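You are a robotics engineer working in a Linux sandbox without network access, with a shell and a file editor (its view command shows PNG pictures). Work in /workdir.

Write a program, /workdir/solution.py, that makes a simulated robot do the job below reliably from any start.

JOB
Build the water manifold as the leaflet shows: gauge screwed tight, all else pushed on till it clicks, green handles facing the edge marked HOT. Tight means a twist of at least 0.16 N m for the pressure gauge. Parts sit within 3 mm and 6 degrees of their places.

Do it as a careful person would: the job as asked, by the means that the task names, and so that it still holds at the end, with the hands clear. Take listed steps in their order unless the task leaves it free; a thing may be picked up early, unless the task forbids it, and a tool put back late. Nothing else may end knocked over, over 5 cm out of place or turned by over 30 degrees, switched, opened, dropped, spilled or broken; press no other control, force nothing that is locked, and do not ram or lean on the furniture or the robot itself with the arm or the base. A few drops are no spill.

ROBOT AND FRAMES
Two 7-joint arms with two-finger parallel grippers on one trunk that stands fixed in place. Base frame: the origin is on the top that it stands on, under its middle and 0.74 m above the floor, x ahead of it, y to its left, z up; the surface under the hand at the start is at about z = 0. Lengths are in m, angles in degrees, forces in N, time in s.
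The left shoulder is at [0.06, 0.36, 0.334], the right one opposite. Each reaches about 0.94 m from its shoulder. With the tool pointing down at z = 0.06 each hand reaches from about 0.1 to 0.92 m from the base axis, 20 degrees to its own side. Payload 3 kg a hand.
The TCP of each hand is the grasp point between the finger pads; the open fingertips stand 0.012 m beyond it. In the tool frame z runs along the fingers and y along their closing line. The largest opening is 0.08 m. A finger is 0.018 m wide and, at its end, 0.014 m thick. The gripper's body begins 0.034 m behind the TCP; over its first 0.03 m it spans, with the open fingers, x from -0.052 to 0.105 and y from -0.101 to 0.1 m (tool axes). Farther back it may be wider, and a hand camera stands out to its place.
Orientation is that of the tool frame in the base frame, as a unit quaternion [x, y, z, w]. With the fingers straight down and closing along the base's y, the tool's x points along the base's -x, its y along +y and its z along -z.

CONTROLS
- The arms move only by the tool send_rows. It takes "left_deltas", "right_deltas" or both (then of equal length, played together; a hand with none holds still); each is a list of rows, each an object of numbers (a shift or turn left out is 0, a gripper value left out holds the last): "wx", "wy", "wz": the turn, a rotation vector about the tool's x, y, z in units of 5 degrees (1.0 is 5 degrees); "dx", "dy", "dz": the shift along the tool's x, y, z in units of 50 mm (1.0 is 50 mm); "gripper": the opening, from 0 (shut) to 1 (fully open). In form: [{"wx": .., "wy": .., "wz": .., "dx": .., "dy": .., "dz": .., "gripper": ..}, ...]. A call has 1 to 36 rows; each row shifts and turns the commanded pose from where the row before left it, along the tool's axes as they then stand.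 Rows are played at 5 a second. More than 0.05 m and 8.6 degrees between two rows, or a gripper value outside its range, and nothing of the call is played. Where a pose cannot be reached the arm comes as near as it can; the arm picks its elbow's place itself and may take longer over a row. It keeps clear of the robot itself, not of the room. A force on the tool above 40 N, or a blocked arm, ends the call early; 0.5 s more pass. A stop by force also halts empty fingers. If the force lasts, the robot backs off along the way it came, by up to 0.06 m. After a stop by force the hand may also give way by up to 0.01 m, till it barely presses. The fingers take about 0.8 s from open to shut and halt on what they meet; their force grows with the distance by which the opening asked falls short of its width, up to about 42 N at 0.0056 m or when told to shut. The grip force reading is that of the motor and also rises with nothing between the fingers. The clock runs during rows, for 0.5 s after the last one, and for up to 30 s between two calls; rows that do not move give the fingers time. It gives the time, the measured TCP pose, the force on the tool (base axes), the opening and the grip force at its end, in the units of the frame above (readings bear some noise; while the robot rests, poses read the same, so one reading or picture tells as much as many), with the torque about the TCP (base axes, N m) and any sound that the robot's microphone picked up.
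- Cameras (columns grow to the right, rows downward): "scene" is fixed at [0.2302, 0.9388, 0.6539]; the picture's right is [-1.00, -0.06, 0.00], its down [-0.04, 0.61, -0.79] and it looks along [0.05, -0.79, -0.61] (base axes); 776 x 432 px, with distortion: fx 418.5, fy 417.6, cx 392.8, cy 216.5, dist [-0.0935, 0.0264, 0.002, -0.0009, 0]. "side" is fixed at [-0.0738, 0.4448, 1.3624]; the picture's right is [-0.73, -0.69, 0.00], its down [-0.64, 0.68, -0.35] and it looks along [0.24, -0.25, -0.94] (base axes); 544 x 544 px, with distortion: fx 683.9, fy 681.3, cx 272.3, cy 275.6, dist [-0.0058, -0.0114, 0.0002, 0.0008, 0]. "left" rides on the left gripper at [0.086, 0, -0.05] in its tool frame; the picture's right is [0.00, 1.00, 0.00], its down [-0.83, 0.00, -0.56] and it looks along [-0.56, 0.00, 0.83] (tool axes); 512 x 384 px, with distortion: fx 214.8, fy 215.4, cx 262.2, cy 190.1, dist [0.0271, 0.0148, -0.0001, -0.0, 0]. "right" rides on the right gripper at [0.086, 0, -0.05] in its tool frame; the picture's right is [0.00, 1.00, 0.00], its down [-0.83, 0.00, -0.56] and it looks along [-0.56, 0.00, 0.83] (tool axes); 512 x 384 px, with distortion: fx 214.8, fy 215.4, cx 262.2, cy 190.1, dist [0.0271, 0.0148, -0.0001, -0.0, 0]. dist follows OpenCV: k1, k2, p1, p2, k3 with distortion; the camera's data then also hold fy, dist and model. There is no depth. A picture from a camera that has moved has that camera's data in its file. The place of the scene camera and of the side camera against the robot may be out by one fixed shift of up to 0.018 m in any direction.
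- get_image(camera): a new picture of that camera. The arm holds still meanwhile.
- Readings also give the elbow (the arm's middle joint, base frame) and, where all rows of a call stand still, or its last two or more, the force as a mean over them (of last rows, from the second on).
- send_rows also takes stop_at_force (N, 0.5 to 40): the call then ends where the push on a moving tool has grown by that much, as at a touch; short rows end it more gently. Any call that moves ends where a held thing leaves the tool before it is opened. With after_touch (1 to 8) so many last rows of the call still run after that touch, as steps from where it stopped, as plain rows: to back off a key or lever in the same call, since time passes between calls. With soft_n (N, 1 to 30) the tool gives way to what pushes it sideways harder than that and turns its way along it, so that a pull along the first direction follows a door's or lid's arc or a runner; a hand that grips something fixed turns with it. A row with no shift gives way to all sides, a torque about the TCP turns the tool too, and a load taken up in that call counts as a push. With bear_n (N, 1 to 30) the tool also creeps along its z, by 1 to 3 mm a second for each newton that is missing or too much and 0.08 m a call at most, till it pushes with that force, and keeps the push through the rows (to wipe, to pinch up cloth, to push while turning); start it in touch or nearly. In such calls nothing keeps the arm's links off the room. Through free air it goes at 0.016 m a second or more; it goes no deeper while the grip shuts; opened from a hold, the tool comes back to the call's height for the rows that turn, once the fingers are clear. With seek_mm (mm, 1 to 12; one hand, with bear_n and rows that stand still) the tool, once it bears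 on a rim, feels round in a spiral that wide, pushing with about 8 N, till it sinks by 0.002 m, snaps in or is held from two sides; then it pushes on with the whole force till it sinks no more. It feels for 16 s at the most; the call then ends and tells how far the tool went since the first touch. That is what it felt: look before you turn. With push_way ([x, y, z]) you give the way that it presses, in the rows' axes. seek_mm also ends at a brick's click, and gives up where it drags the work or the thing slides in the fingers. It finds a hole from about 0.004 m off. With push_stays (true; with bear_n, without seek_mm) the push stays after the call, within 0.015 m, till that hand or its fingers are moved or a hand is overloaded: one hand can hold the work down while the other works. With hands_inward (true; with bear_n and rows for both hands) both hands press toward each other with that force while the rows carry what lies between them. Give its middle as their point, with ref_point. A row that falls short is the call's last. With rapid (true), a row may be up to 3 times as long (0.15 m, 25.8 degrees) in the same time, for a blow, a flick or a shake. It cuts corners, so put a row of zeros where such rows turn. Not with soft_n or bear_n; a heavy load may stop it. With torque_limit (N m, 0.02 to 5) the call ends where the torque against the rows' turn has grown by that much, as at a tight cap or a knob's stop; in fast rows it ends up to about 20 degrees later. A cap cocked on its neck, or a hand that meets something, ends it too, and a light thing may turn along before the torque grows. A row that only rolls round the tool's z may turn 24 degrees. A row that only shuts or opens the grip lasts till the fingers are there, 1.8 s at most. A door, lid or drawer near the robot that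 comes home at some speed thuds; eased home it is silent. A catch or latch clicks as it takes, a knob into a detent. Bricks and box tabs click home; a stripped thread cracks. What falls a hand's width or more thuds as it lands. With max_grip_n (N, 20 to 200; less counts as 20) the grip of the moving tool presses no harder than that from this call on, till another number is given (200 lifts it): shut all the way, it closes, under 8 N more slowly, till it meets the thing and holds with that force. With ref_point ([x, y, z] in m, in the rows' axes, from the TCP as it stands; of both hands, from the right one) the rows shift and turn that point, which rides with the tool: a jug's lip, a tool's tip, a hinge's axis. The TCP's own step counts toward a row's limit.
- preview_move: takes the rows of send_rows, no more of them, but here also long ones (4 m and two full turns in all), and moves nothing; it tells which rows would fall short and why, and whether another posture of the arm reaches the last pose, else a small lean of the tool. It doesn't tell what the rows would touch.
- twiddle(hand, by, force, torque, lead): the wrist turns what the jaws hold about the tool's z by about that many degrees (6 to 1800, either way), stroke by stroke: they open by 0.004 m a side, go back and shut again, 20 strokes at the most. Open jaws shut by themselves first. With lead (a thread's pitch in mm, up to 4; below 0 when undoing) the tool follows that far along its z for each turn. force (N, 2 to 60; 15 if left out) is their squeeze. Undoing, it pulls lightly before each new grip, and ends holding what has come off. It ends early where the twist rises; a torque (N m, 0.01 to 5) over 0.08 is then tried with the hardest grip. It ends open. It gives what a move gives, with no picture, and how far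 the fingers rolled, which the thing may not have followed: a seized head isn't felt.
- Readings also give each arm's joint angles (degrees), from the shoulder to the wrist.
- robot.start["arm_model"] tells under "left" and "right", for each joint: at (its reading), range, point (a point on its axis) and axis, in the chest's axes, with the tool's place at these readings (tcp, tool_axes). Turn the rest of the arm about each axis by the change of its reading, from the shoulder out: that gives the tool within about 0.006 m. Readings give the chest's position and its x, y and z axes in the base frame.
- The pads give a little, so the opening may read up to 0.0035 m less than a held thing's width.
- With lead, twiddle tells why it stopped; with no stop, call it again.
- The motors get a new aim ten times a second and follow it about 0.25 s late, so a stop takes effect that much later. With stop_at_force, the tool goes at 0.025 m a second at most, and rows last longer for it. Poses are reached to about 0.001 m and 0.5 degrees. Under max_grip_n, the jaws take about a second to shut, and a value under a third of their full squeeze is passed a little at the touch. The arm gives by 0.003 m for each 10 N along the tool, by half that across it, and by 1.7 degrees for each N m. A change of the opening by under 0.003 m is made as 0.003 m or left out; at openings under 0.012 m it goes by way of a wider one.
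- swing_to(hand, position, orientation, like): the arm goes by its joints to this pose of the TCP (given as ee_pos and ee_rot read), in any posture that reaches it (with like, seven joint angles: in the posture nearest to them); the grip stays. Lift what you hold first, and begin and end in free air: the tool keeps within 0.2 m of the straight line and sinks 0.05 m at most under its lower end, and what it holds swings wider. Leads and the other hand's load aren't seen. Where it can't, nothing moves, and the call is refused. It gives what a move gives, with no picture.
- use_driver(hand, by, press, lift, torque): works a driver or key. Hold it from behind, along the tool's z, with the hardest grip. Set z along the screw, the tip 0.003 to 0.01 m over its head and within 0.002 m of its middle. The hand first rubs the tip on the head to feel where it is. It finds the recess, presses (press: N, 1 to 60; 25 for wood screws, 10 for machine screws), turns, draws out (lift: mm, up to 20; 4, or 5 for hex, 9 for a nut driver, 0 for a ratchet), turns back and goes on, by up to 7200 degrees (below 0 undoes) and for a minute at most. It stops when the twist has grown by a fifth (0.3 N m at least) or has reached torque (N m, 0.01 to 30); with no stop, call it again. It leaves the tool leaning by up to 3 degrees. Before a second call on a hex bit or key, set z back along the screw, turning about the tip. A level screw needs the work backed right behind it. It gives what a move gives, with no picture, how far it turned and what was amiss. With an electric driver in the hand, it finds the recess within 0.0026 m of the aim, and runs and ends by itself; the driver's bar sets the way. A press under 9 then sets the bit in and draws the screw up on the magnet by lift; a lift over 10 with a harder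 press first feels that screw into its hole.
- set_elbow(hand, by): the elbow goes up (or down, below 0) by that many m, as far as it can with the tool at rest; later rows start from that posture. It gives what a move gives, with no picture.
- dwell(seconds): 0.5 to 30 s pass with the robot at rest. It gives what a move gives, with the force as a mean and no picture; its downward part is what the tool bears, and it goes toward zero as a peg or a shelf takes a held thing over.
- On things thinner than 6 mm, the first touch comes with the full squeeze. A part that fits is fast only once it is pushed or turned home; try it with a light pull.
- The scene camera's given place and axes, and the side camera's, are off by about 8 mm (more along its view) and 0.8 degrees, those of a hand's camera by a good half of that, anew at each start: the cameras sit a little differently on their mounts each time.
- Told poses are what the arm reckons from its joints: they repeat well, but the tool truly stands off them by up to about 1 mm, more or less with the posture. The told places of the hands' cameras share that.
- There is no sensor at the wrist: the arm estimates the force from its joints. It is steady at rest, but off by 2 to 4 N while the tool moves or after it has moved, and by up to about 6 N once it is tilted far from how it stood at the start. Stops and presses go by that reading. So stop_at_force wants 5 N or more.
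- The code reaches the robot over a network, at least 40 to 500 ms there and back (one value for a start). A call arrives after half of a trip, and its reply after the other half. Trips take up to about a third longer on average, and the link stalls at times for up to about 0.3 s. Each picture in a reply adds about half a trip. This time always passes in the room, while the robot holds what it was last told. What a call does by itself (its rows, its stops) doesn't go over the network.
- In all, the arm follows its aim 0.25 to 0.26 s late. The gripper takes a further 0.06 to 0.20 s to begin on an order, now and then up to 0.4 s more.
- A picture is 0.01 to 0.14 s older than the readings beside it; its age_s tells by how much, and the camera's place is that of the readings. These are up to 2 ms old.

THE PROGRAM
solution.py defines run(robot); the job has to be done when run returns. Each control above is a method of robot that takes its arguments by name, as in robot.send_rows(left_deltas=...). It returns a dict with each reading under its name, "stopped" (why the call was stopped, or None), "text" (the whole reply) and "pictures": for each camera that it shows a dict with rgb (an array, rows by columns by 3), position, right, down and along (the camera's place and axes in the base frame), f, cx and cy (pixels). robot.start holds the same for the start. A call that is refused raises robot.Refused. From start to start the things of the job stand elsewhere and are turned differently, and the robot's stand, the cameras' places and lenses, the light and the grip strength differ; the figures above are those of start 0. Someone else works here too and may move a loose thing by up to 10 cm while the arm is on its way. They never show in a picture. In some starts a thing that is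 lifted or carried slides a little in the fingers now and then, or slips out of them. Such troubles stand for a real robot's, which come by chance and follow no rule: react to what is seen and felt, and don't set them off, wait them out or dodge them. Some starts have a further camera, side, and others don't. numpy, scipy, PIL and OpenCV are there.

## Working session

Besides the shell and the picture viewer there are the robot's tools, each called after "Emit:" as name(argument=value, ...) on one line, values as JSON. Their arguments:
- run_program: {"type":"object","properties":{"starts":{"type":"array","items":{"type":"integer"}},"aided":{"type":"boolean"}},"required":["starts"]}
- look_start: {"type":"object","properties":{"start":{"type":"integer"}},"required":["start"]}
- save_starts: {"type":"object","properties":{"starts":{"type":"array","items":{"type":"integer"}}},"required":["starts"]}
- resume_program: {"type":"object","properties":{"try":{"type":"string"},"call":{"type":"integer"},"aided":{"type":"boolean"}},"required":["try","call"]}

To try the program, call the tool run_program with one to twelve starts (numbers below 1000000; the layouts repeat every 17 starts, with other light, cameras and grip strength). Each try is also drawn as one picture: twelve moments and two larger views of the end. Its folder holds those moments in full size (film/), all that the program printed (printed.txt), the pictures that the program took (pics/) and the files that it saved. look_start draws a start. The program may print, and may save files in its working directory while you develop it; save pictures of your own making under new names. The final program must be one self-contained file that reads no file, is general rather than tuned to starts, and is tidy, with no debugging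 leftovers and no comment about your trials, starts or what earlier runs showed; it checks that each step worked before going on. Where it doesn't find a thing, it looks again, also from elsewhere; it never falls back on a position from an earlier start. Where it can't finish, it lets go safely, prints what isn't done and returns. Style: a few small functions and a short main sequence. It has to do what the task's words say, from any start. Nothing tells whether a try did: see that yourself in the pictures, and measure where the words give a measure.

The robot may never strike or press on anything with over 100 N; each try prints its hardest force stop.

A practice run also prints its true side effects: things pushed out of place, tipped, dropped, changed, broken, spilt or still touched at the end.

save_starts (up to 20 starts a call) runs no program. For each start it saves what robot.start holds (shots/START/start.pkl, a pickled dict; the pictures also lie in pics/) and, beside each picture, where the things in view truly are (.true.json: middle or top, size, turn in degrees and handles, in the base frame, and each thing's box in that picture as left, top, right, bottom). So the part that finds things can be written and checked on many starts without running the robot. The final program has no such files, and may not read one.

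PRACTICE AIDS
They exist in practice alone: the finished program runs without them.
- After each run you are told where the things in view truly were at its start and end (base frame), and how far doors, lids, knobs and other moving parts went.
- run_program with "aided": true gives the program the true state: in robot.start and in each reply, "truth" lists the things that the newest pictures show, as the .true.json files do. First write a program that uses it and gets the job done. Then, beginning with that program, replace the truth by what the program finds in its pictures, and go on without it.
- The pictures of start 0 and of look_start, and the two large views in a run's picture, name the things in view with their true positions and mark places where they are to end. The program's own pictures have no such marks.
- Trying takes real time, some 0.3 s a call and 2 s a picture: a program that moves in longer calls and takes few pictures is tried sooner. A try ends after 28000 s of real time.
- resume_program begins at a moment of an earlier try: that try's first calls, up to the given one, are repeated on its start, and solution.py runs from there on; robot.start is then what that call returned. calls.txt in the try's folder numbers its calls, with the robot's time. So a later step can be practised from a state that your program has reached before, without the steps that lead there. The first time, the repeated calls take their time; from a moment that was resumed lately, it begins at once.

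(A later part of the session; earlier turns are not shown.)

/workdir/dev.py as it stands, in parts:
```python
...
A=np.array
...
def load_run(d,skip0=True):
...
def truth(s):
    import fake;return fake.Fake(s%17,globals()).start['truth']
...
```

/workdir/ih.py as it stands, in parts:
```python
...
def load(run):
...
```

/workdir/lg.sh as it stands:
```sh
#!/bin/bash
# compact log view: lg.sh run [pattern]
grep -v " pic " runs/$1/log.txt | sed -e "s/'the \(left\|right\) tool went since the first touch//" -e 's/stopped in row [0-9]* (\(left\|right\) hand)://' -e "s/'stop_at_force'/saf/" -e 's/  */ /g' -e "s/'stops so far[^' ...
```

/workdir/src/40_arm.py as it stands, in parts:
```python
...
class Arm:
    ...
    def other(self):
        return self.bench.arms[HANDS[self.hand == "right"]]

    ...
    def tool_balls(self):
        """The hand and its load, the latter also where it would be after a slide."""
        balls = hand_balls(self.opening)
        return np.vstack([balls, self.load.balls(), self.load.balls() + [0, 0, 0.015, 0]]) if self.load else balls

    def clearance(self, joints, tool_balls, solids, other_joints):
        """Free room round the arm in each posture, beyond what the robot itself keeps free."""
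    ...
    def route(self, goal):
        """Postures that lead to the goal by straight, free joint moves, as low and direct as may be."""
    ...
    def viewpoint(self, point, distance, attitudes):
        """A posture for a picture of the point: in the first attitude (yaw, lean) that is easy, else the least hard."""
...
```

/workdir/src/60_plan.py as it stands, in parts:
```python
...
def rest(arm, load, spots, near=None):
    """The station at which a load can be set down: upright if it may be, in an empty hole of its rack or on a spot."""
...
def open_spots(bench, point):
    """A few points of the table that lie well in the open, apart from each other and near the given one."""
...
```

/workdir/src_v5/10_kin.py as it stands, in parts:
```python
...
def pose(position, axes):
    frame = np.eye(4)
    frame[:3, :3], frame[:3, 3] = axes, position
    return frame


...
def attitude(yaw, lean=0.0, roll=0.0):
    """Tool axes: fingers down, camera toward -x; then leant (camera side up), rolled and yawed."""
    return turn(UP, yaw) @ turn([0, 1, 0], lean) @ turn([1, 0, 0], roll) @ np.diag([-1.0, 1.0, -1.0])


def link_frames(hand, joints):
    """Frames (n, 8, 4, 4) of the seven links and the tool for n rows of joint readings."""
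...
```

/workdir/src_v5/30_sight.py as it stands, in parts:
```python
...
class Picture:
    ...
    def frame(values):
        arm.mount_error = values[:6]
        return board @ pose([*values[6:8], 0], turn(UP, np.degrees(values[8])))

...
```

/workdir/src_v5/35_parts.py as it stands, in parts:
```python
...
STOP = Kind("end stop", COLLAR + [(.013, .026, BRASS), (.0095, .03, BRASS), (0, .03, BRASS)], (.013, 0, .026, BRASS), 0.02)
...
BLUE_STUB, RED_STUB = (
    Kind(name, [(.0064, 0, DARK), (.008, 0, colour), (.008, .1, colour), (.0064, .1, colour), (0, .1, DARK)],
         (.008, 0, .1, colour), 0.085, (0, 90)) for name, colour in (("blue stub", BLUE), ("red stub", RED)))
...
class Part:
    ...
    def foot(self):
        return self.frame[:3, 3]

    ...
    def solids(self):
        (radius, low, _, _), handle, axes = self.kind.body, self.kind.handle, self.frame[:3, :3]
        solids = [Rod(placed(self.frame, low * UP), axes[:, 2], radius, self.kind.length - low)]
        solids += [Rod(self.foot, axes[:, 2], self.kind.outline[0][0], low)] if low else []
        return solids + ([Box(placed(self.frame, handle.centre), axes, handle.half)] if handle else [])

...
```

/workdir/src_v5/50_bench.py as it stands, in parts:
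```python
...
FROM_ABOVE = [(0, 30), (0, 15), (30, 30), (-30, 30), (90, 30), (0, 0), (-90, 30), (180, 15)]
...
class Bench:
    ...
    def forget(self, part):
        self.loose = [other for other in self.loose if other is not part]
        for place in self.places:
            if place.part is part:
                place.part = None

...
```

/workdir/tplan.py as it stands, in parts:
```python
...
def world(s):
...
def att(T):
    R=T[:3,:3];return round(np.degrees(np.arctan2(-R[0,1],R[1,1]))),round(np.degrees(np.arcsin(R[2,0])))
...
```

Emit:
run_program(starts=[5,6,7,8,11,12,13,16], aided=true)

```text
start 5: the program ran to its end; ended at 3456 s after 1217 calls; force stops 0; side effects: none; picture: runs/026_start5/film.png
truly, at the start (base frame, m): copper hammer arrestor middle [0.235, -0.195, 0.053], turned -98.0 degrees; green-handled valve middle [0.113, -0.026, 0.03], turned -91.0 degrees; red pipe stub middle [0.23, 0.58, 0.05], turned -90.0 degrees; brass end stop middle [0.166, 0.399, 0.015], turned -109.0 degrees; green-handled valve middle [0.152, -0.094, 0.03], turned -103.0 degrees; red pipe stub middle [0.285, 0.53, 0.05], turned -90.0 degrees; green-handled valve middle [0.272, -0.063, 0.03], turned -81.0 degrees; red pipe stub middle [0.34, 0.58, 0.05], turned -90.0 degrees; brass end stop middle [0.295, 0.461, 0.015], turned -45.0 degrees; copper hammer arrestor middle [0.3, -0.195, 0.053], turned -98.0 degrees; green-handled valve middle [0.269, -0.131, 0.03], turned -95.0 degrees; blue pipe stub middle [0.23, 0.53, 0.05], turned -90.0 degrees; green-handled valve middle [0.383, -0.062, 0.03], turned -102.0 degrees; blue pipe stub middle [0.285, 0.58, 0.05], turned -90.0 degrees; green-handled valve middle [0.444, -0.121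, 0.03], turned -94.0 degrees; blue pipe stub middle [0.34, 0.53, 0.05], turned -90.0 degrees
truly, at the end (base frame, m): copper hammer arrestor middle [0.236, -0.202, 0.054], turned -105.0 degrees; green-handled valve middle [0.113, -0.026, 0.03], turned -91.0 degrees; red pipe stub middle [0.23, 0.58, 0.05], turned -90.0 degrees; brass end stop middle [0.197, 0.417, 0.015], turned -93.0 degrees; green-handled valve middle [0.152, -0.094, 0.03], turned -103.0 degrees; red pipe stub middle [0.285, 0.53, 0.05], turned -90.0 degrees; green-handled valve middle [0.272, -0.063, 0.03], turned -81.0 degrees; red pipe stub middle [0.34, 0.58, 0.05], turned -90.0 degrees; brass end stop middle [0.267, 0.219, 0.075], turned 75.0 degrees; copper hammer arrestor middle [0.261, -0.181, 0.031], turned -116.0 degrees; green-handled valve middle [0.269, -0.131, 0.03], turned -95.0 degrees; blue pipe stub middle [0.23, 0.53, 0.05], turned -90.0 degrees; green-handled valve middle [0.383, -0.062, 0.03], turned -102.0 degrees; blue pipe stub middle [0.285, 0.58, 0.05], turned -90.0 degrees; green-handled valve middle [0.444, -0.121, 0.03], turned -94.0 degrees; blue pipe stub middle [0.34, 0.53, 0.05], turned -90.0 degrees
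Setback: the end stop is not where it was
Setback: the arrestor is not where it was
Setback: one arrestor is nowhere to be seen
Setback: one arrestor is nowhere to be seen
Setback: one arrestor is nowhere to be seen
Setback: one arrestor is nowhere to be seen
Not done: end stop on hot port 6, valve on cold port 2, valve on cold port 3, valve on cold port 4, valve on hot port 2, valve on hot port 4, valve on hot port 5, arrestor on cold port 1, arrestor on hot port 1, blue stub on cold port 2, blue stub on cold port 3, blue stub on cold port 4, red stub on hot port 2, red stub on hot port 4, red stub on hot port 5

start 6: the program ran to its end; ended at 2943 s after 1323 calls; force stops 0; side effects: none; picture: runs/026_start6/film.png
truly, at the start (base frame, m): copper hammer arrestor middle [0.235, -0.195, 0.053], turned -98.0 degrees; green-handled valve middle [0.099, 0.022, 0.03], turned -129.0 degrees; red pipe stub middle [0.23, 0.58, 0.05], turned -90.0 degrees; brass end stop middle [0.207, 0.459, 0.015], turned -119.0 degrees; green-handled valve middle [0.156, -0.124, 0.03], turned -117.0 degrees; red pipe stub middle [0.285, 0.53, 0.05], turned -90.0 degrees; green-handled valve middle [0.262, -0.048, 0.03], turned -77.0 degrees; red pipe stub middle [0.34, 0.58, 0.05], turned -90.0 degrees; brass end stop middle [0.261, 0.468, 0.015], turned -101.0 degrees; copper hammer arrestor middle [0.3, -0.195, 0.053], turned -98.0 degrees; green-handled valve middle [0.248, -0.135, 0.03], turned -100.0 degrees; blue pipe stub middle [0.23, 0.53, 0.05], turned -90.0 degrees; green-handled valve middle [0.347, -0.063, 0.03], turned -70.0 degrees; blue pipe stub middle [0.285, 0.58, 0.05], turned -90.0 degrees; green-handled valve middle [0.437,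 -0.086, 0.03], turned -69.0 degrees; blue pipe stub middle [0.34, 0.53, 0.05], turned -90.0 degrees
truly, at the end (base frame, m): copper hammer arrestor middle [0.267, 0.335, 0.113], turned -114.0 degrees; green-handled valve middle [0.261, 0.161, 0.09], turned -90.0 degrees; red pipe stub middle [0.23, 0.58, 0.05], turned -90.0 degrees; brass end stop middle [0.267, 0.045, 0.075], turned 151.0 degrees; green-handled valve middle [0.358, 0.161, 0.091], turned -92.0 degrees; red pipe stub middle [0.285, 0.53, 0.05], turned -90.0 degrees; green-handled valve middle [0.262, 0.277, 0.09], turned -89.0 degrees; red pipe stub middle [0.34, 0.58, 0.05], turned -100.0 degrees; brass end stop middle [0.267, 0.219, 0.075], turned -40.0 degrees; copper hammer arrestor middle [0.363, 0.335, 0.113], turned -113.0 degrees; green-handled valve middle [0.261, 0.103, 0.09], turned -88.0 degrees; blue pipe stub middle [0.23, 0.53, 0.05], turned -90.0 degrees; green-handled valve middle [0.357, 0.219, 0.09], turned -92.0 degrees; blue pipe stub middle [0.285, 0.58, 0.05], turned -90.0 degrees; green-handled valve middle [0.358, 0.277, 0.09], turned -89.0 degrees; blue pipe stub middle [0.335, 0.535, 0.05], turned -79.0 degrees
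Setback: the blue stub is not where it was
Setback: one blue stub is nowhere to be seen
Setback: one blue stub is nowhere to be seen
Setback: one blue stub is nowhere to be seen
Setback: one blue stub is nowhere to be seen
Not done: blue stub on cold port 2, blue stub on cold port 3, blue stub on cold port 4, red stub on hot port 2, red stub on hot port 4, red stub on hot port 5

start 7: the program ran to its end; ended at 3032 s after 1099 calls; force stops 0; side effects: none; picture: runs/026_start7/film.png
truly, at the start (base frame, m): copper hammer arrestor middle [0.235, -0.195, 0.053], turned -98.0 degrees; green-handled valve middle [0.096, 0.025, 0.03], turned -71.0 degrees; red pipe stub middle [0.23, 0.58, 0.05], turned -90.0 degrees; brass end stop middle [0.201, 0.446, 0.015], turned -130.0 degrees; green-handled valve middle [0.109, -0.105, 0.03], turned -117.0 degrees; red pipe stub middle [0.285, 0.53, 0.05], turned -90.0 degrees; green-handled valve middle [0.193, -0.052, 0.03], turned -121.0 degrees; red pipe stub middle [0.34, 0.58, 0.05], turned -90.0 degrees; brass end stop middle [0.26, 0.455, 0.015], turned -63.0 degrees; copper hammer arrestor middle [0.3, -0.195, 0.053], turned -98.0 degrees; green-handled valve middle [0.291, -0.058, 0.03], turned -77.0 degrees; blue pipe stub middle [0.23, 0.53, 0.05], turned -90.0 degrees; green-handled valve middle [0.392, -0.058, 0.03], turned -89.0 degrees; blue pipe stub middle [0.285, 0.58, 0.05], turned -90.0 degrees; green-handled valve middle [0.282, -0.12, 0.03], turned -68.0 degrees; blue pipe stub middle [0.34, 0.53, 0.05], turned -90.0 degrees
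truly, at the end (base frame, m): copper hammer arrestor middle [0.235, -0.195, 0.053], turned -98.0 degrees; green-handled valve middle [0.262, 0.277, 0.09], turned -89.0 degrees; red pipe stub middle [0.23, 0.58, 0.05], turned -90.0 degrees; brass end stop middle [0.267, 0.219, 0.075], turned 137.0 degrees; green-handled valve middle [0.358, 0.277, 0.091], turned -93.0 degrees; red pipe stub middle [0.285, 0.53, 0.05], turned -90.0 degrees; green-handled valve middle [0.149, -0.09, 0.011], turned 9.0 degrees; red pipe stub middle [0.34, 0.58, 0.05], turned -100.0 degrees; brass end stop middle [0.267, 0.045, 0.075], turned 177.0 degrees; copper hammer arrestor middle [0.3, -0.195, 0.053], turned -98.0 degrees; green-handled valve middle [0.358, 0.161, 0.09], turned -89.0 degrees; blue pipe stub middle [0.23, 0.53, 0.05], turned -90.0 degrees; green-handled valve middle [0.358, 0.219, 0.091], turned -90.0 degrees; blue pipe stub middle [0.285, 0.58, 0.05], turned -90.0 degrees; green-handled valve middle [0.262, 0.161, 0.091], turned -88.0 degrees; blue pipe stub middle [0.335, 0.535, 0.05], turned -79.0 degrees
Setback: the valve slipped out of the left hand
Setback: the valve slipped out of the left hand
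Not done: valve on hot port 5, arrestor on cold port 1, arrestor on hot port 1, blue stub on cold port 2, blue stub on cold port 3, blue stub on cold port 4, red stub on hot port 2, red stub on hot port 4, red stub on hot port 5

start 8: the program ran to its end; ended at 3086 s after 1416 calls; force stops 0; side effects: none; picture: runs/026_start8/film.png
truly, at the start (base frame, m): copper hammer arrestor middle [0.235, -0.195, 0.053], turned -98.0 degrees; green-handled valve middle [0.091, 0.036, 0.03], turned -101.0 degrees; red pipe stub middle [0.23, 0.58, 0.05], turned -90.0 degrees; brass end stop middle [0.212, 0.462, 0.015], turned -95.0 degrees; green-handled valve middle [0.136, -0.058, 0.03], turned -55.0 degrees; red pipe stub middle [0.285, 0.53, 0.05], turned -90.0 degrees; green-handled valve middle [0.199, -0.082, 0.03], turned -88.0 degrees; red pipe stub middle [0.34, 0.58, 0.05], turned -90.0 degrees; brass end stop middle [0.267, 0.451, 0.015], turned -90.0 degrees; copper hammer arrestor middle [0.3, -0.195, 0.053], turned -98.0 degrees; green-handled valve middle [0.289, -0.123, 0.03], turned -71.0 degrees; blue pipe stub middle [0.23, 0.53, 0.05], turned -90.0 degrees; green-handled valve middle [0.47, -0.07, 0.03], turned -88.0 degrees; blue pipe stub middle [0.285, 0.58, 0.05], turned -90.0 degrees; green-handled valve middle [0.39, -0.116, 0.03], turned -66.0 degrees; blue pipe stub middle [0.34, 0.53, 0.05], turned -90.0 degrees
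truly, at the end (base frame, m): copper hammer arrestor middle [0.267, 0.335, 0.113], turned -114.0 degrees; green-handled valve middle [0.261, 0.162, 0.09], turned -92.0 degrees; red pipe stub middle [0.23, 0.58, 0.05], turned -90.0 degrees; brass end stop middle [0.267, 0.045, 0.075], turned 179.0 degrees; red pipe stub middle [0.285, 0.53, 0.05], turned -90.0 degrees; red pipe stub middle [0.339, 0.58, 0.05], turned -100.0 degrees; brass end stop middle [0.267, 0.219, 0.075], turned -30.0 degrees; copper hammer arrestor middle [0.363, 0.335, 0.113], turned -99.0 degrees; green-handled valve middle [0.358, 0.161, 0.09], turned -88.0 degrees; blue pipe stub middle [0.23, 0.53, 0.05], turned -90.0 degrees; green-handled valve middle [0.261, 0.103, 0.09], turned -91.0 degrees; blue pipe stub middle [0.285, 0.58, 0.05], turned -90.0 degrees; green-handled valve middle [0.358, 0.278, 0.09], turned -91.0 degrees; blue pipe stub middle [0.335, 0.535, 0.05], turned -79.0 degrees; brass end stop middle [0.363, 0.103, 0.075], turned 66.0 degrees; pressure gauge middle [0.363, 0.045, 0.091], turned -132.0 degrees
Setback: the blue stub is not where it was
Setback: the blue stub is not where it was
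Setback: one blue stub is nowhere to be seen
Setback: the blue stub is not where it was
Setback: one blue stub is nowhere to be seen
Setback: one blue stub is nowhere to be seen
Setback: the blue stub is not where it was
Not done: blue stub on cold port 2, blue stub on cold port 3, blue stub on cold port 4, red stub on hot port 2, red stub on hot port 4, red stub on hot port 5

start 11: the program ran to its end; ended at 487 s after 194 calls; force stops 0; side effects: none; picture: runs/026_start11/film.png
truly, at the start (base frame, m): copper hammer arrestor middle [0.235, -0.195, 0.053], turned -98.0 degrees; green-handled valve middle [0.092, 0.02, 0.03], turned -95.0 degrees; red pipe stub middle [0.23, 0.58, 0.05], turned -90.0 degrees; brass end stop middle [0.193, 0.449, 0.015], turned -86.0 degrees; green-handled valve middle [0.187, -0.053, 0.03], turned -96.0 degrees; red pipe stub middle [0.285, 0.53, 0.05], turned -90.0 degrees; green-handled valve middle [0.286, -0.044, 0.03], turned -88.0 degrees; red pipe stub middle [0.34, 0.58, 0.05], turned -90.0 degrees; brass end stop middle [0.422, 0.427, 0.015], turned -97.0 degrees; copper hammer arrestor middle [0.3, -0.195, 0.053], turned -98.0 degrees; green-handled valve middle [0.242, -0.108, 0.03], turned -116.0 degrees; blue pipe stub middle [0.23, 0.53, 0.05], turned -90.0 degrees; green-handled valve middle [0.411, -0.066, 0.03], turned -56.0 degrees; blue pipe stub middle [0.285, 0.58, 0.05], turned -90.0 degrees; green-handled valve middle [0.316, -0.115, 0.03], turned -73.0 degrees; blue pipe stub middle [0.34, 0.53, 0.05], turned -90.0 degrees
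truly, at the end (base frame, m): copper hammer arrestor middle [0.235, -0.195, 0.053], turned -98.0 degrees; green-handled valve middle [0.092, 0.02, 0.03], turned -95.0 degrees; red pipe stub middle [0.23, 0.58, 0.05], turned -90.0 degrees; brass end stop middle [0.223, 0.441, 0.015], turned -90.0 degrees; green-handled valve middle [0.187, -0.053, 0.03], turned -96.0 degrees; red pipe stub middle [0.285, 0.53, 0.05], turned -90.0 degrees; green-handled valve middle [0.286, -0.044, 0.03], turned -88.0 degrees; red pipe stub middle [0.466, 0.58, 0.05], turned -101.0 degrees; brass end stop middle [0.363, 0.103, 0.075], turned -127.0 degrees; copper hammer arrestor middle [0.3, -0.195, 0.053], turned -98.0 degrees; green-handled valve middle [0.242, -0.108, 0.03], turned -116.0 degrees; blue pipe stub middle [0.23, 0.53, 0.05], turned -89.0 degrees; green-handled valve middle [0.411, -0.066, 0.03], turned -56.0 degrees; blue pipe stub middle [0.285, 0.58, 0.05], turned -90.0 degrees; green-handled valve middle [0.316, -0.115, 0.03], turned -73.0 degrees; blue pipe stub middle [0.335, 0.525, 0.05], turned -77.0 degrees
Setback: the red stub does not go into its rack
Setback: the left hand met something
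Setback: the left hand met something
Setback: the left hand met something
Setback: the left hand met something
Not done: end stop on hot port 6, valve on cold port 2, valve on cold port 3, valve on cold port 4, valve on hot port 2, valve on hot port 4, valve on hot port 5, arrestor on cold port 1, arrestor on hot port 1, blue stub on cold port 2, blue stub on cold port 3, blue stub on cold port 4, red stub on hot port 2, red stub on hot port 4, red stub on hot port 5

start 12: the program ran to its end; ended at 2895 s after 1307 calls; force stops 0; side effects: none; picture: runs/026_start12/film.png
truly, at the start (base frame, m): copper hammer arrestor middle [0.235, -0.195, 0.053], turned -98.0 degrees; green-handled valve middle [0.126, -0.051, 0.03], turned -126.0 degrees; red pipe stub middle [0.23, 0.58, 0.05], turned -90.0 degrees; brass end stop middle [0.211, 0.472, 0.015], turned -86.0 degrees; green-handled valve middle [0.2, -0.096, 0.03], turned -104.0 degrees; red pipe stub middle [0.285, 0.53, 0.05], turned -90.0 degrees; green-handled valve middle [0.263, -0.067, 0.03], turned -96.0 degrees; red pipe stub middle [0.34, 0.58, 0.05], turned -90.0 degrees; brass end stop middle [0.281, 0.437, 0.015], turned -62.0 degrees; copper hammer arrestor middle [0.3, -0.195, 0.053], turned -98.0 degrees; green-handled valve middle [0.263, -0.123, 0.03], turned -119.0 degrees; blue pipe stub middle [0.23, 0.53, 0.05], turned -90.0 degrees; green-handled valve middle [0.455, -0.075, 0.03], turned -122.0 degrees; blue pipe stub middle [0.285, 0.58, 0.05], turned -90.0 degrees; green-handled valve middle [0.351, -0.092, 0.03], turned -83.0 degrees; blue pipe stub middle [0.34, 0.53, 0.05], turned -90.0 degrees
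truly, at the end (base frame, m): copper hammer arrestor middle [0.267, 0.335, 0.113], turned -113.0 degrees; green-handled valve middle [0.358, 0.219, 0.091], turned -93.0 degrees; red pipe stub middle [0.23, 0.58, 0.05], turned -90.0 degrees; brass end stop middle [0.267, 0.219, 0.075], turned -10.0 degrees; green-handled valve middle [0.262, 0.103, 0.091], turned -90.0 degrees; red pipe stub middle [0.285, 0.53, 0.05], turned -90.0 degrees; green-handled valve middle [0.262, 0.277, 0.09], turned -92.0 degrees; red pipe stub middle [0.34, 0.579, 0.05], turned -101.0 degrees; brass end stop middle [0.267, 0.045, 0.075], turned 163.0 degrees; copper hammer arrestor middle [0.363, 0.335, 0.113], turned -98.0 degrees; green-handled valve middle [0.262, 0.161, 0.09], turned -89.0 degrees; blue pipe stub middle [0.23, 0.53, 0.05], turned -90.0 degrees; green-handled valve middle [0.358, 0.161, 0.091], turned -90.0 degrees; blue pipe stub middle [0.285, 0.58, 0.05], turned -90.0 degrees; green-handled valve middle [0.358, 0.277, 0.09], turned -89.0 degrees; blue pipe stub middle [0.335, 0.535, 0.05], turned -79.0 degrees
Setback: the blue stub is not where it was
Setback: one blue stub is nowhere to be seen
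Setback: one blue stub is nowhere to be seen
Setback: one blue stub is nowhere to be seen
Setback: one blue stub is nowhere to be seen
Not done: blue stub on cold port 2, blue stub on cold port 3, blue stub on cold port 4, red stub on hot port 2, red stub on hot port 4, red stub on hot port 5

start 13: the program ran to its end; ended at 1379 s after 762 calls; force stops 0; side effects: none; picture: runs/026_start13/film.png
truly, at the start (base frame, m): copper hammer arrestor middle [0.235, -0.195, 0.053], turned -98.0 degrees; green-handled valve middle [0.144, -0.025, 0.03], turned -121.0 degrees; red pipe stub middle [0.23, 0.58, 0.05], turned -90.0 degrees; brass end stop middle [0.16, 0.459, 0.015], turned -124.0 degrees; green-handled valve middle [0.093, -0.085, 0.03], turned -89.0 degrees; red pipe stub middle [0.285, 0.53, 0.05], turned -90.0 degrees; green-handled valve middle [0.306, -0.055, 0.03], turned -69.0 degrees; red pipe stub middle [0.34, 0.58, 0.05], turned -90.0 degrees; brass end stop middle [0.284, 0.469, 0.015], turned -65.0 degrees; copper hammer arrestor middle [0.3, -0.195, 0.053], turned -98.0 degrees; green-handled valve middle [0.217, -0.066, 0.03], turned -116.0 degrees; blue pipe stub middle [0.23, 0.53, 0.05], turned -90.0 degrees; green-handled valve middle [0.477, 0.044, 0.03], turned -105.0 degrees; blue pipe stub middle [0.285, 0.58, 0.05], turned -90.0 degrees; green-handled valve middle [0.399, -0.096, 0.03], turned -99.0 degrees; blue pipe stub middle [0.34, 0.53, 0.05], turned -90.0 degrees
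truly, at the end (base frame, m): copper hammer arrestor middle [0.363, 0.335, 0.113], turned -98.0 degrees; green-handled valve middle [0.358, 0.219, 0.09], turned -89.0 degrees; red pipe stub middle [0.268, 0.161, 0.15], turned -120.0 degrees; brass end stop middle [0.267, 0.045, 0.075], turned -4.0 degrees; green-handled valve middle [0.262, 0.161, 0.09], turned -92.0 degrees; red pipe stub middle [0.268, 0.102, 0.15], turned 123.0 degrees; green-handled valve middle [0.262, 0.103, 0.09], turned -91.0 degrees; red pipe stub middle [0.268, 0.277, 0.15], turned -111.0 degrees; brass end stop middle [0.267, 0.219, 0.075], turned 25.0 degrees; copper hammer arrestor middle [0.267, 0.335, 0.113], turned 143.0 degrees; green-handled valve middle [0.358, 0.161, 0.09], turned -91.0 degrees; blue pipe stub middle [0.365, 0.16, 0.15], turned -154.0 degrees; green-handled valve middle [0.358, 0.277, 0.09], turned -89.0 degrees; blue pipe stub middle [0.364, 0.219, 0.15], turned -150.0 degrees; green-handled valve middle [0.262, 0.277, 0.09], turned -93.0 degrees; blue pipe stub middle [0.365, 0.277, 0.15], turned -160.0 degrees
Setback: the arrestor slipped out of the right hand
Setback: the valve slipped out of the right hand
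Setback: the red stub slipped out of the left hand
Not done: nothing

start 16: the program ran to its end; ended at 1290 s after 706 calls; force stops 0; side effects: none; picture: runs/026_start16/film.png
truly, at the start (base frame, m): copper hammer arrestor middle [0.235, -0.195, 0.053], turned -98.0 degrees; green-handled valve middle [0.166, -0.006, 0.03], turned -98.0 degrees; red pipe stub middle [0.23, 0.58, 0.05], turned -90.0 degrees; brass end stop middle [0.169, 0.353, 0.015], turned -99.0 degrees; green-handled valve middle [0.149, -0.087, 0.03], turned -96.0 degrees; red pipe stub middle [0.285, 0.53, 0.05], turned -90.0 degrees; green-handled valve middle [0.218, -0.074, 0.03], turned -109.0 degrees; red pipe stub middle [0.34, 0.58, 0.05], turned -90.0 degrees; brass end stop middle [0.275, 0.45, 0.015], turned -48.0 degrees; copper hammer arrestor middle [0.3, -0.195, 0.053], turned -98.0 degrees; green-handled valve middle [0.286, -0.083, 0.03], turned -114.0 degrees; blue pipe stub middle [0.23, 0.53, 0.05], turned -90.0 degrees; green-handled valve middle [0.404, -0.054, 0.03], turned -94.0 degrees; blue pipe stub middle [0.285, 0.58, 0.05], turned -90.0 degrees; green-handled valve middle [0.401, -0.118, 0.03], turned -73.0 degrees; blue pipe stub middle [0.34, 0.53, 0.05], turned -90.0 degrees
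truly, at the end (base frame, m): copper hammer arrestor middle [0.267, 0.335, 0.113], turned -114.0 degrees; green-handled valve middle [0.358, 0.219, 0.09], turned -90.0 degrees; red pipe stub middle [0.268, 0.103, 0.15], turned -112.0 degrees; brass end stop middle [0.267, 0.219, 0.075], turned 7.0 degrees; green-handled valve middle [0.261, 0.161, 0.09], turned -92.0 degrees; red pipe stub middle [0.268, 0.161, 0.15], turned -120.0 degrees; green-handled valve middle [0.262, 0.277, 0.09], turned -94.0 degrees; red pipe stub middle [0.268, 0.277, 0.15], turned -110.0 degrees; brass end stop middle [0.267, 0.045, 0.075], turned 178.0 degrees; copper hammer arrestor middle [0.363, 0.335, 0.113], turned -100.0 degrees; green-handled valve middle [0.262, 0.103, 0.09], turned -92.0 degrees; blue pipe stub middle [0.363, 0.161, 0.15], turned -135.0 degrees; green-handled valve middle [0.357, 0.161, 0.09], turned -91.0 degrees; blue pipe stub middle [0.365, 0.218, 0.15], turned -151.0 degrees; green-handled valve middle [0.358, 0.277, 0.09], turned -90.0 degrees; blue pipe stub middle [0.364, 0.277, 0.15], turned -151.0 degrees
Setback: the hand cannot bring the arrestor where it should go
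Setback: the hand cannot bring the arrestor where it should go
Not done: nothing
```

```bash
cd /workdir; ./lg.sh 026_start6 '' 170 | awk '/## stick/{f=1} f{print; n++} n>34{exit}'; echo; ./lg.sh 026_start6 'hover blue|rough|found|TROUBLE|frames' 170 | head -24
```

```text
## stick left red stub
121 send l g0.40 t360 [290.8 734.1 365.5] F [ 0.3 -2.1 2.4] w 0.032 0.2 
## hover red stub 0.396 [0.339 0.58 0. ] | est [339.6 579.4 0. ] 90.0 true ipe stub [340. 580. 50.] -90.0 0
125 send l t366 [339.8 578.7 140. ] F [-1.7 -0.9 2.5] w 0.032 0.0 
126 send l {saf: 12} t370 [339.9 579.5 85.6] F [ 0.1 -0.8 3.4] w 0.032 0.1 
127 send l g0.00 t371 [339.9 579.5 85.4] F [ 0.1 -0.7 3.4] w 0.0152 38.7 
128 send l {saf: 12} t374 [339.6 579.7 140.3] F [-2.5 -0.2 1.5] w 0.0152 39.2 
## shift red stub 2.5 0.0 0.367 0.347
## load red stub TRUE [ 0.7 -0. 0.4] tilt 3
135 send l {saf: 12} t385 [185.4 467.4 89.9] F [0. 0.8 2.5] w 0.0152 39.0 
136 send l {saf: 12} t388 [220. 458.1 89.4] F [-0.2 -0.7 2.2] w 0.0152 38.8 
137 send l t389 [216.3 458.8 89.4] F [-1.4 -1.1 0.8] w 0.0152 39.5 
138 send l {saf: 24} t392 [215.9 459.2 139.8] F [0.1 0. 1.8] w 0.0152 38.9 
## followed [0.236 0.45 0. ] 0.395 | est [237.5 450. 0. ] 90.0 true end stop [238. 450. 15.] -118.0 0
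## shift red stub 0.5 0.0 0.402 0.401
## load red stub TRUE [ 0.9 -0.5 0.2] tilt 0
## put down [0.339 0.58 0. ] 0.149
147 send l {saf: 12} t402 [339.8 579.5 115.2] F [-0.8 -1. 1.2] w 0.0152 39.3 
148 send l {saf: 6} t406 [339.6 579.6 85.2] F [ 1.1 -2. 2.8] w 0.0152 39.1 [' FORCE']
149 send l g0.40 t408 [339.6 579.6 85.2] F [ 1. -1.9 2.3] w 0.032 0.1 
150 send l {saf: 24} t411 [339. 579.8 155.5] F [-2.6 0.5 2.1] w 0.032 0.2 
## followed [0.339 0.58 0. ] 0.413 | est [340.2 579.4 0. ] 90.0 true ipe stub [340. 580. 50.] -100.0 0
152 send l g0.52 t413 [339. 579.8 155.3] F [-2.5 0.5 1.9] w 0.042 0.0 
## hover end stop 0.381 [0.237 0.45 0. ] | est [237.3 449.3 0. ] 90.0 true end stop [238. 450. 15.] -118.0 0
160 send l t427 [237.5 449.1 90.5] F [ 0.4 -1.3 2.2] w 0.042 0.1 
161 send l {saf: 12} t430 [237.4 448.7 20. ] F [-0.8 1.6 2.4] w 0.042 0.1 
162 send l g0.00 t432 [237.4 448.8 20.3] F [-0.5 1.8 2.7] w 0.026 39.3 
163 send l {saf: 12} t435 [237.1 449.6 90.5] F [-1.8 -0.8 2.8] w 0.026 39.1 
## fit left end stop on hot port 6
## TREE 34
## shift end stop -0.5 -0.0 0.424 0.423
## load end stop TRUE [ 0.7 -1.4 0. ] tilt 0
181 send l {saf: 12} t458 [265.6 44.8 103.3] F [-0.6 1.8 2.1] w 0.026 38.8 
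182 send l t459 [265.9 45. 98.4] F [-0.5 -0.8 1.9] w 0.026 38.6 
183 send l t460 [266. 45. 92.6] F [-2.2 1. 3.9] w 0.026 38.9 

## hover blue stub 0.117 [0.339 0.529 0. ] | est [331.6 537.7 0. ] 90.0 true ipe stub [335. 535. 50.] -79.0 11
## TROUBLE the blue stub is not where it was 
## frames blue stub 22963
## rough blue stub 0.225 [0.215 0.521 0.05 ] 0.0
## frames blue stub 625
## rough blue stub 0.199 [0.33 0.541 0.05 ] 0.0
## rough blue stub 0.187 [0.321 0.565 0.037] 80.834
## frames blue stub 17574
## rough blue stub 0.433 [0.328 0.541 0.05 ] 0.0
## frames blue stub 5082
## found blue stub 0.176 mid [323.9 555.6 41.6] axis [-0.4 0.79 -0.46] x [ 0.23 -0.4 -0.89]
## found blue stub 0.175 mid [327.5 541.7 50. ] axis [0. 0. 1.] x [1. 0. 0.]
## found blue stub 0.152 mid [331.8 542.8 31.7] axis [-0.49 0.87 -0. ] x [ 0. -0. -1.]
## found blue stub 0.149 mid [330.2 545.5 31.9] axis [-0.47 0.87 -0.11] x [ 0.06 -0.09 -0.99]
## rough blue stub 0.382 [0.329 0.54 0.069] 0.0
## rough blue stub 0.298 [0.334 0.536 0.05 ] 0.0
## rough blue stub 0.256 [0.314 0.552 0.035] 102.292
## rough blue stub 0.242 [0.331 0.536 0.033] 79.865
## frames blue stub 1859
## frames blue stub 5022
## frames blue stub 5932
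## rough blue stub 0.48 [0.329 0.511 0.046] 120.694
## frames blue stub 5284
## found blue stub 0.17 mid [327.6 541.3 50. ] axis [0. 0. 1.] x [1. 0. 0.]
```

```bash
cd /workdir; ./lg.sh 026_start11 '' 170 | awk '/## stick/{f=1} f{print; n++} n>70{exit}'
```

```text
## stick left red stub
125 send l g0.40 t355 [290.5 734.5 365.7] F [ 0.7 0.2 -1.1] w 0.032 0.0 
## hover red stub 0.35 [0.34 0.58 0. ] | est [340.5 579.3 0. ] 90.0 true ipe stub [340. 580. 50.] -90.0 0
129 send l t362 [340.1 579.5 140.1] F [0.8 0.8 0.8] w 0.032 0.2 
130 send l {saf: 12} t364 [340.4 579.4 84.9] F [ 0.8 -0.1 4.5] w 0.032 0.0 
131 send l g0.00 t366 [340.3 579.4 85. ] F [ 0.8 -0.1 4.4] w 0.0152 29.8 
132 send l {saf: 12} t369 [340.4 578.9 139.7] F [ 1.3 -0.7 -1.6] w 0.0152 29.8 
## shift red stub 1.5 0.0 0.35 0.332
## load red stub TRUE [ 0. -0.7 0.4] tilt 3
139 send l {saf: 12} t379 [171.3 457.4 89.3] F [0.2 0.3 1.6] w 0.0152 30.0 
140 send l {saf: 12} t382 [206. 448. 89.5] F [ 0. -0.7 0.2] w 0.0152 29.7 
141 send l t383 [202.3 449.6 89.4] F [2.1 0.1 0.8] w 0.0152 30.3 
142 send l {saf: 24} t386 [201.7 449.1 139.1] F [ 0.3 -0.1 0.1] w 0.0152 30.3 
## followed [0.222 0.441 0. ] 0.395 | est [223.5 441.1 0. ] 90.0 true end stop [223. 441. 15.] -90.0 0
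## shift red stub 8.0 0.0 0.364 0.101
## load red stub SLID TRUE [ 3.5 1.6 -0.6] tilt 7
## shift red stub -1.5 -0.0 0.372 0.326
## load red stub TRUE [4. 0.8 7.4] tilt 7
## put down [0.34 0.58 0. ] 0.164
152 send l {saf: 12} t396 [340.3 579.2 123.4] F [ 1.5 -1.3 3.6] w 0.0151 29.6 
153 send l {saf: 6} t398 [340.4 579.4 108. ] F [1.6 1.4 3.3] w 0.0151 30.1 [' FORCE']
154 send l {'bear_n': 8, 'seek_mm': 4} t416 [344. 580.9 107.1] F [-0.2 2.6 7.3] w 0.0152 30.4 [: [0.0037, 0.0014, -0.0007]']
## TROUBLE the red stub does not go into its rack 
155 send l {saf: 24} t418 [344.4 580. 155.6] F [2.8 0.4 0.5] w 0.0152 30.2 
## shift red stub -4.0 -0.0 0.336 0.156
## load red stub TRUE [-0.2 0. 7.6] tilt 2
## put down [0.465 0.58 0. ] 0.164
160 send l {saf: 12} t425 [464.7 579.6 102.8] F [2.3 0.5 3.1] w 0.0152 29.6 
161 send l {saf: 6} t427 [464.2 579.7 89.5] F [1.5 0. 3.3] w 0.0152 30.0 
162 send l g0.40 t428 [464.2 579.7 89.5] F [1.6 0. 3.2] w 0.0322 0.0 
163 send l {saf: 24} t432 [464.2 579.4 159. ] F [1.4 0.1 1.4] w 0.0322 0.0 
## followed [0.465 0.58 0. ] 0.418 | est [466.5 579.5 0. ] 90.0 true ipe stub [466. 580. 50.] -101.0 0
165 send l g0.52 t434 [464.4 579.1 159.7] F [ 1.4 -0.3 0.8] w 0.0422 0.1 
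## TREE 21
## hover end stop 0.452 [0.223 0.441 0. ] | est [223.9 440.4 0. ] 90.0 true end stop [223. 441. 15.] -90.0 0
171 send l t443 [223.6 439.8 90. ] F [-0.8 -0.9 -0.4] w 0.0422 0.1 
172 send l {saf: 12} t447 [224.1 441.5 25.3] F [-0.1 0.1 2. ] w 0.0422 0.0 [' FORCE']
## TROUBLE the left hand met something 
173 send l {saf: 24} t450 [223.4 440.8 75.2] F [-0.9 0.8 -2. ] w 0.0422 0.0 
174 send l g0.52 t451 [223.5 440.9 75.1] F [-0.9 0.9 -2.2] w 0.0422 0.0 
## hover end stop 0.459 [0.224 0.44 0. ] | est [223.8 440.5 0. ] 90.0 true end stop [223. 441. 15.] -90.0 0
177 send l t453 [223.9 440.3 89.8] F [-0.3 0. -1.4] w 0.0422 0.2 
178 send l {saf: 12} t457 [223.9 441.1 26. ] F [ 0.8 -1.6 0.6] w 0.0422 0.0 [' FORCE']
## TROUBLE the left hand met something 
179 send l {saf: 24} t459 [223.6 440.5 76.2] F [ 0.6 -0.3 -0.8] w 0.0422 0.0 
180 send l g0.52 t461 [223.8 440.5 76.1] F [ 0.6 -0.2 -0.7] w 0.0422 0.1 
## hover end stop 0.454 [0.224 0.44 0. ] | est [223.9 440.4 0. ] 90.0 true end stop [223. 441. 15.] -90.0 0
183 send l t463 [223.8 440.6 90.1] F [-0.1 -0.9 -0.7] w 0.0422 0.1 
184 send l {saf: 12} t467 [224.7 440.9 24.9] F [-0.9 -0.5 2.3] w 0.0422 0.0 [' FORCE']
## TROUBLE the left hand met something 
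185 send l {saf: 24} t469 [223.5 441.6 74.1] F [-1.4 -0.4 -1.5] w 0.0422 0.1 
186 send l g0.52 t470 [223.6 441.5 74. ] F [-1.3 -0.2 -1.3] w 0.0422 0.1 
## hover end stop 0.452 [0.224 0.44 0. ] | est [223.9 440.5 0. ] 90.0 true end stop [223. 441. 15.] -90.0 0
189 send l t473 [223.9 440.4 89.9] F [ 0.8 -0.4 -2.1] w 0.0422 0.1 
190 send l {saf: 12} t476 [224. 441.3 25. ] F [ 0.5 -0.9 4.1] w 0.0422 0.1 [' FORCE']
## TROUBLE the left hand met something 
191 send l {saf: 24} t479 [223.3 441.1 74.8] F [ 0.1 -2. -2.3] w 0.0422 0.0 
cpu 130
```

```bash
cd /workdir; cat > tt.py <<'EOF'
import pickle,sys,numpy as np
# tt.py run x y z : history of the thing first nearest to a point
S=pickle.load(open(f'runs/{sys.argv[1]}/truth.pkl','rb'));p=np.array(list(map(float,sys.argv[2:5])));last=None
for n,name,T in S:
    t=min(T,key=lambda t:np.linalg.norm(np.array(t['centre'])-p))
    if np.linalg.norm(np.array(t['centre'])-p)<.03:
        k=(t['centre'],t.get('yaw'),t.get('tilt'))
        if k!=last:print(prev if last else '','->',n,name,t['name'],k)
        last=k;prev=n
EOF
for s in 6 7 8 11 12; do echo $s; python tt.py 026_start$s .34 .53 .05 | head -4; done; python tt.py 026_start11 .23 .53 .05;  grep -n -A3 "^1[2-3][0-9]\b\|^12[0-9]" runs/026_start6/calls.txt | head -5 | cut -c1-300
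```

```text
6
 -> 1 swing_to blue pipe stub ([0.34, 0.53, 0.05], -90.0, 0)
143 -> 144 swing_to blue pipe stub ([0.334, 0.536, 0.05], -91.0, 13)
144 -> 145 swing_to blue pipe stub ([0.335, 0.535, 0.05], -79.0, 11)
7
 -> 1 swing_to blue pipe stub ([0.34, 0.53, 0.05], -90.0, 0)
162 -> 163 swing_to blue pipe stub ([0.34, 0.535, 0.051], -89.0, 7)
163 -> 164 swing_to blue pipe stub ([0.335, 0.535, 0.05], -79.0, 11)
8
 -> 1 swing_to blue pipe stub ([0.34, 0.53, 0.05], -90.0, 0)
149 -> 150 swing_to blue pipe stub ([0.335, 0.535, 0.05], -84.0, 11)
150 -> 151 swing_to blue pipe stub ([0.335, 0.535, 0.05], -79.0, 11)
11
 -> 1 swing_to blue pipe stub ([0.34, 0.53, 0.05], -90.0, 0)
146 -> 147 swing_to blue pipe stub ([0.339, 0.533, 0.05], -90.0, 3)
147 -> 148 swing_to blue pipe stub ([0.335, 0.525, 0.05], -77.0, 10)
12
 -> 1 swing_to blue pipe stub ([0.34, 0.53, 0.05], -90.0, 0)
146 -> 147 swing_to blue pipe stub ([0.334, 0.535, 0.051], -78.0, 11)
147 -> 148 swing_to blue pipe stub ([0.335, 0.535, 0.05], -79.0, 11)
 -> 1 swing_to blue pipe stub ([0.23, 0.53, 0.05], -90.0, 0)
171 -> 172 send_rows blue pipe stub ([0.231, 0.532, 0.05], -90.0, 2)
172 -> 173 send_rows blue pipe stub ([0.23, 0.53, 0.05], -90.0, 0)
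177 -> 178 send_rows blue pipe stub ([0.231, 0.532, 0.05], -90.0, 2)
178 -> 179 send_rows blue pipe stub ([0.23, 0.53, 0.05], -90.0, 0)
183 -> 184 send_rows blue pipe stub ([0.231, 0.531, 0.05], -89.0, 1)
184 -> 185 send_rows blue pipe stub ([0.23, 0.53, 0.05], -89.0, 0)
189 -> 190 send_rows blue pipe stub ([0.231, 0.532, 0.05], -89.0, 2)
190 -> 191 send_rows blue pipe stub ([0.23, 0.53, 0.05], -89.0, 0)
120:120 328.4 s send_rows
121:121 359.6 s send_rows
122:122 362.6 s swing_to
123:123 365.0 s swing_to
124:124 365.2 s get_image
```

```bash
cd /workdir; ls runs/026_start6 | head -20; sed -n '138,148p' runs/026_start6/calls.txt; grep -n "OFF" runs/026_start{6,7,8,11,12}/log.txt | head; grep -n -B2 -A8 "^13[89] " runs/026_start6/log.txt | cut -c1-170 | head -20; cat fake.py | head -50
```

```text
calls.txt
film
film.png
log.txt
pics
printed.txt
solution.py
truth.pkl
138 391.6 s send_rows
139 391.8 s get_image
140 393.6 s swing_to
141 395.0 s swing_to
142 396.3 s swing_to
143 396.5 s get_image
144 398.9 s swing_to
145 400.1 s swing_to
146 400.3 s get_image
147 402.4 s send_rows
148 406.5 s send_rows
runs/026_start6/log.txt:385:## OFF right [-25.  -1.  82. 136.   1.  44. -53.] [ 16.  -0. -16.   0.   0.  -0.  -0.]
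runs/026_start6/log.txt:539:## OFF right [-25.  -1.  82. 136.   1.  44. -53.] [ 13.   1. -13.  -0.  -0.   0.   0.]
runs/026_start6/log.txt:543:## OFF right [  68.   -1.   -7.  114.    0.   68. -189.] [-13.   0.  12.   0.   0.  -0.  -0.]
runs/026_start6/log.txt:727:## OFF left [-36.   3.  20. 127.  -2.  50.  95.] [ 13.  -0. -13.   0.   1.  -0.  -0.]
runs/026_start7/log.txt:74:## OFF left [ -7.  -1.  24. 158. 126. -11. -15.] [ 13.   0. -13.  -0.   1.  -0.  -2.]
runs/026_start7/log.txt:178:## OFF left [  75.    3.    2.  151.   -0.   26. -173.] [-13.   0.  12.   0.  -2.  -0.   1.]
runs/026_start7/log.txt:271:## OFF right [-27.  -2.  73. 147.   6.  63.   3.] [ 12.   1. -12.   0.  -1.  -0.   1.]
runs/026_start7/log.txt:309:## OFF left [ 84.   1.  -5. 145.   0.  34.  79.] [-16.   0.  16.  -0.  -1.  -0.   0.]
runs/026_start7/log.txt:311:## OFF left [ 42.   0.  36. 146.   0.  34.  23.] [ 24.   0. -24.  -0.   0.   0.  -0.]
runs/026_start7/log.txt:312:## OFF left [ 16.  -0.  61. 146.   1.  34. -33.] [ 48.   0. -48.   0.  -1.  -0.   1.]
94-136 send l {'stop_at_force': 12}  t388 [220.  458.1  89.4] F [-0.2 -0.7  2.2] w 0.0152 38.8 
95-137 send l   t389 [216.3 458.8  89.4] F [-1.4 -1.1  0.8] w 0.0152 39.5 
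96:138 send l {'stop_at_force': 24}  t392 [215.9 459.2 139.8] F [0.1 0.  1.8] w 0.0152 38.9 
97:139 pic 27 left
98-143 pic 28 left
99-## followed [0.236 0.45  0.   ] 0.395 | est [237.5 450.    0. ] 90.0 true end stop [238. 450.  15.] -118.0 0
100-146 pic 29 left
101-## shift red stub 0.5 0.0 0.402 0.401
102-## load red stub  TRUE [ 0.9 -0.5  0.2]  tilt 0
103-## put down [0.339 0.58  0.   ] 0.149
104-147 send l {'stop_at_force': 12}  t402 [339.8 579.5 115.2] F [-0.8 -1.   1.2] w 0.0152 39.3 
105-148 send l {'stop_at_force': 6}  t406 [339.6 579.6  85.2] F [ 1.1 -2.   2.8] w 0.0152 39.1 ['stopped in row 17 (left hand): FORCE']
import pickle,json,numpy as np
class Fake:
    """kinematics-only stand-in"""
    class Refused(Exception):pass
    def __init__(s,n,G):
        s.G=G;s.start=pickle.load(open(f'/workdir/shots/{n}/start.pkl','rb'))
        tr={}
        import glob
        for f in glob.glob(f'/workdir/shots/{n}/**/*.true.json',recursive=True):
            d=json.load(open(f));d=d if isinstance(d,list) else d.get('things',d)
            for t in d:
                c=t.get('centre') or t.get('middle');tr[tuple(np.round(c,3))]=dict(t,centre=c)
        s.start['truth']=list(tr.values());s.r=dict(s.start);s.r['stopped']=None;s.r['text']='';s.calls=0
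    def put(s,h,j):
        f=s.G['link_frames'](h,j)[0,7];s.r=dict(s.r);s.calls+=1
        s.r[h+'_joint angles']=list(j);s.r[h+'_ee_pos']=f[:3,3].tolist();s.r[h+'_ee_rot']=s.G['Rot'].from_matrix(f[:3,:3]).as_quat().tolist();s.r['time_s']+=1.5;return s.r
    def swing_to(s,hand,position,orientation,like):return s.put(hand,np.array(like))
    def get_image(s,camera):return {}
    def twiddle(s,**k):return s.r
    def send_rows(s,**k):
        G=s.G
        for h in('left','right'):
            if h+'_deltas' in k:
                j=np.array(s.r[h+'_joint angles']);f=G['link_frames'](h,j)[0,7];p,R=f[:3,3].copy(),f[:3,:3]
                for r in k[h+'_deltas']:
                    p=p+R@np.array([r.get(a,0) for a in('dx','dy','dz')])*.05;R=R@G['Rot'].from_rotvec(np.array([r.get(a,0) for a in('wx','wy','wz')])*5,degrees=True).as_matrix()
                    if 'gripper' in r:s.r=dict(s.r);s.r[h+'_width']=max(r['gripper']*.08,.026)
                    J=G['postures'](h,p,R);d=np.nan_to_num(np.abs(J-j).sum(1),nan=1e9);j=J[d.argmin()]
                s.put(h,j)
        return s.r
```

```bash
cd /workdir; ls runs/026_start6/pics | sed -n '55,66p'; cat > t18.py <<'EOF'
from tplan import *
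import glob
arms,P=load_run('runs/026_start6') if 0 else (None,None)
MOUNT=pose([.0864,0,-.0505],np.transpose([[0,1,0],[-.827,0,-.562],[-.562,0,.827]]))
def tool_of(f):
    j=json.load(open(f));return pose(j['position'],np.transpose([j['right'],j['down'],j['along']]))@inverse(MOUNT)
fs=sorted(glob.glob('runs/026_start6/pics/*_left.json'))
for f in fs:
    if 24<=int(f.split('/')[-1][:3])<=30:T=tool_of(f);print(f[-14:],(T[:3,3]*1e3).round(),att(T))
b=world(6);a=b.arms['left']
stops=[p for p in b.loose if p.kind is STOP];part=min(stops,key=lambda p:p.foot[0])
for p in stops:
    if p is not part:b.forget(p)
stick=min(b.loose,key=lambda p:norm(p.foot-[.34,.58,0]));b.forget(stick)
T=pose(A([.34,.58,.085]),attitude(30,42));a.load=Part(RED_STUB,inverse(T)@stick.frame);a.opening=.0152
part.frame[:2,3]=[.237,.45]
j=a.viewpoint(part.middle,.2,FROM_ABOVE);F=link_frames('left',j)[0,7];print('view',j.round(),(F[:3,3]*1e3).round(),att(F))
a.joints=j;a.tool=F;st=rest(a,a.load,open_spots(b,F[:3,3]),j);print(st.joints.round(),att(st.tool),(st.track[0][:3,3]*1e3).round())
path=a.route(st.joints);print(np.round(path))
for p,q in zip(path,path[1:]):
    S=np.linspace(p,q,12);fr=link_frames('left',S)[:,7]
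    print(np.c_[(fr@a.load.frame)[:,:3,3]*1e3,a.clearance(S,a.tool_balls(),b.solids(),a.other.joints)*1e3].round())
EOF
python t18.py
```

```text
1010_left.json
1010_left.png
1012_left.json
1012_left.png
1015_left.json
1015_left.png
1018_left.json
1018_left.png
1021_left.json
1021_left.png
1025_left.json
1025_left.png
view [-12.  -3.  -1. 160. -27.  49. -21.] [332. 472. 114.] (-30, 30)
[-25.  11.  -8. 135.  -8.  75.  -9.] (20, 42) [340. 580. 145.]
[[-12.  -3.  -1. 160. -27.  49. -21.]
 [-25.  11.  -8. 135.  -8.  75.  -9.]]
[[347. 463.  31.  17.]
 [349. 476.  33.  15.]
 [350. 489.  35.   5.]
 [350. 501.  38.   5.]
 [350. 513.  40.  -1.]
 [349. 524.  43. -11.]
 [348. 534.  45. -11.]
 [347. 544.  48.  -2.]
 [345. 554.  51.   7.]
 [344. 563.  54.  16.]
 [342. 572.  57.  24.]
 [340. 580.  60.  29.]]
```

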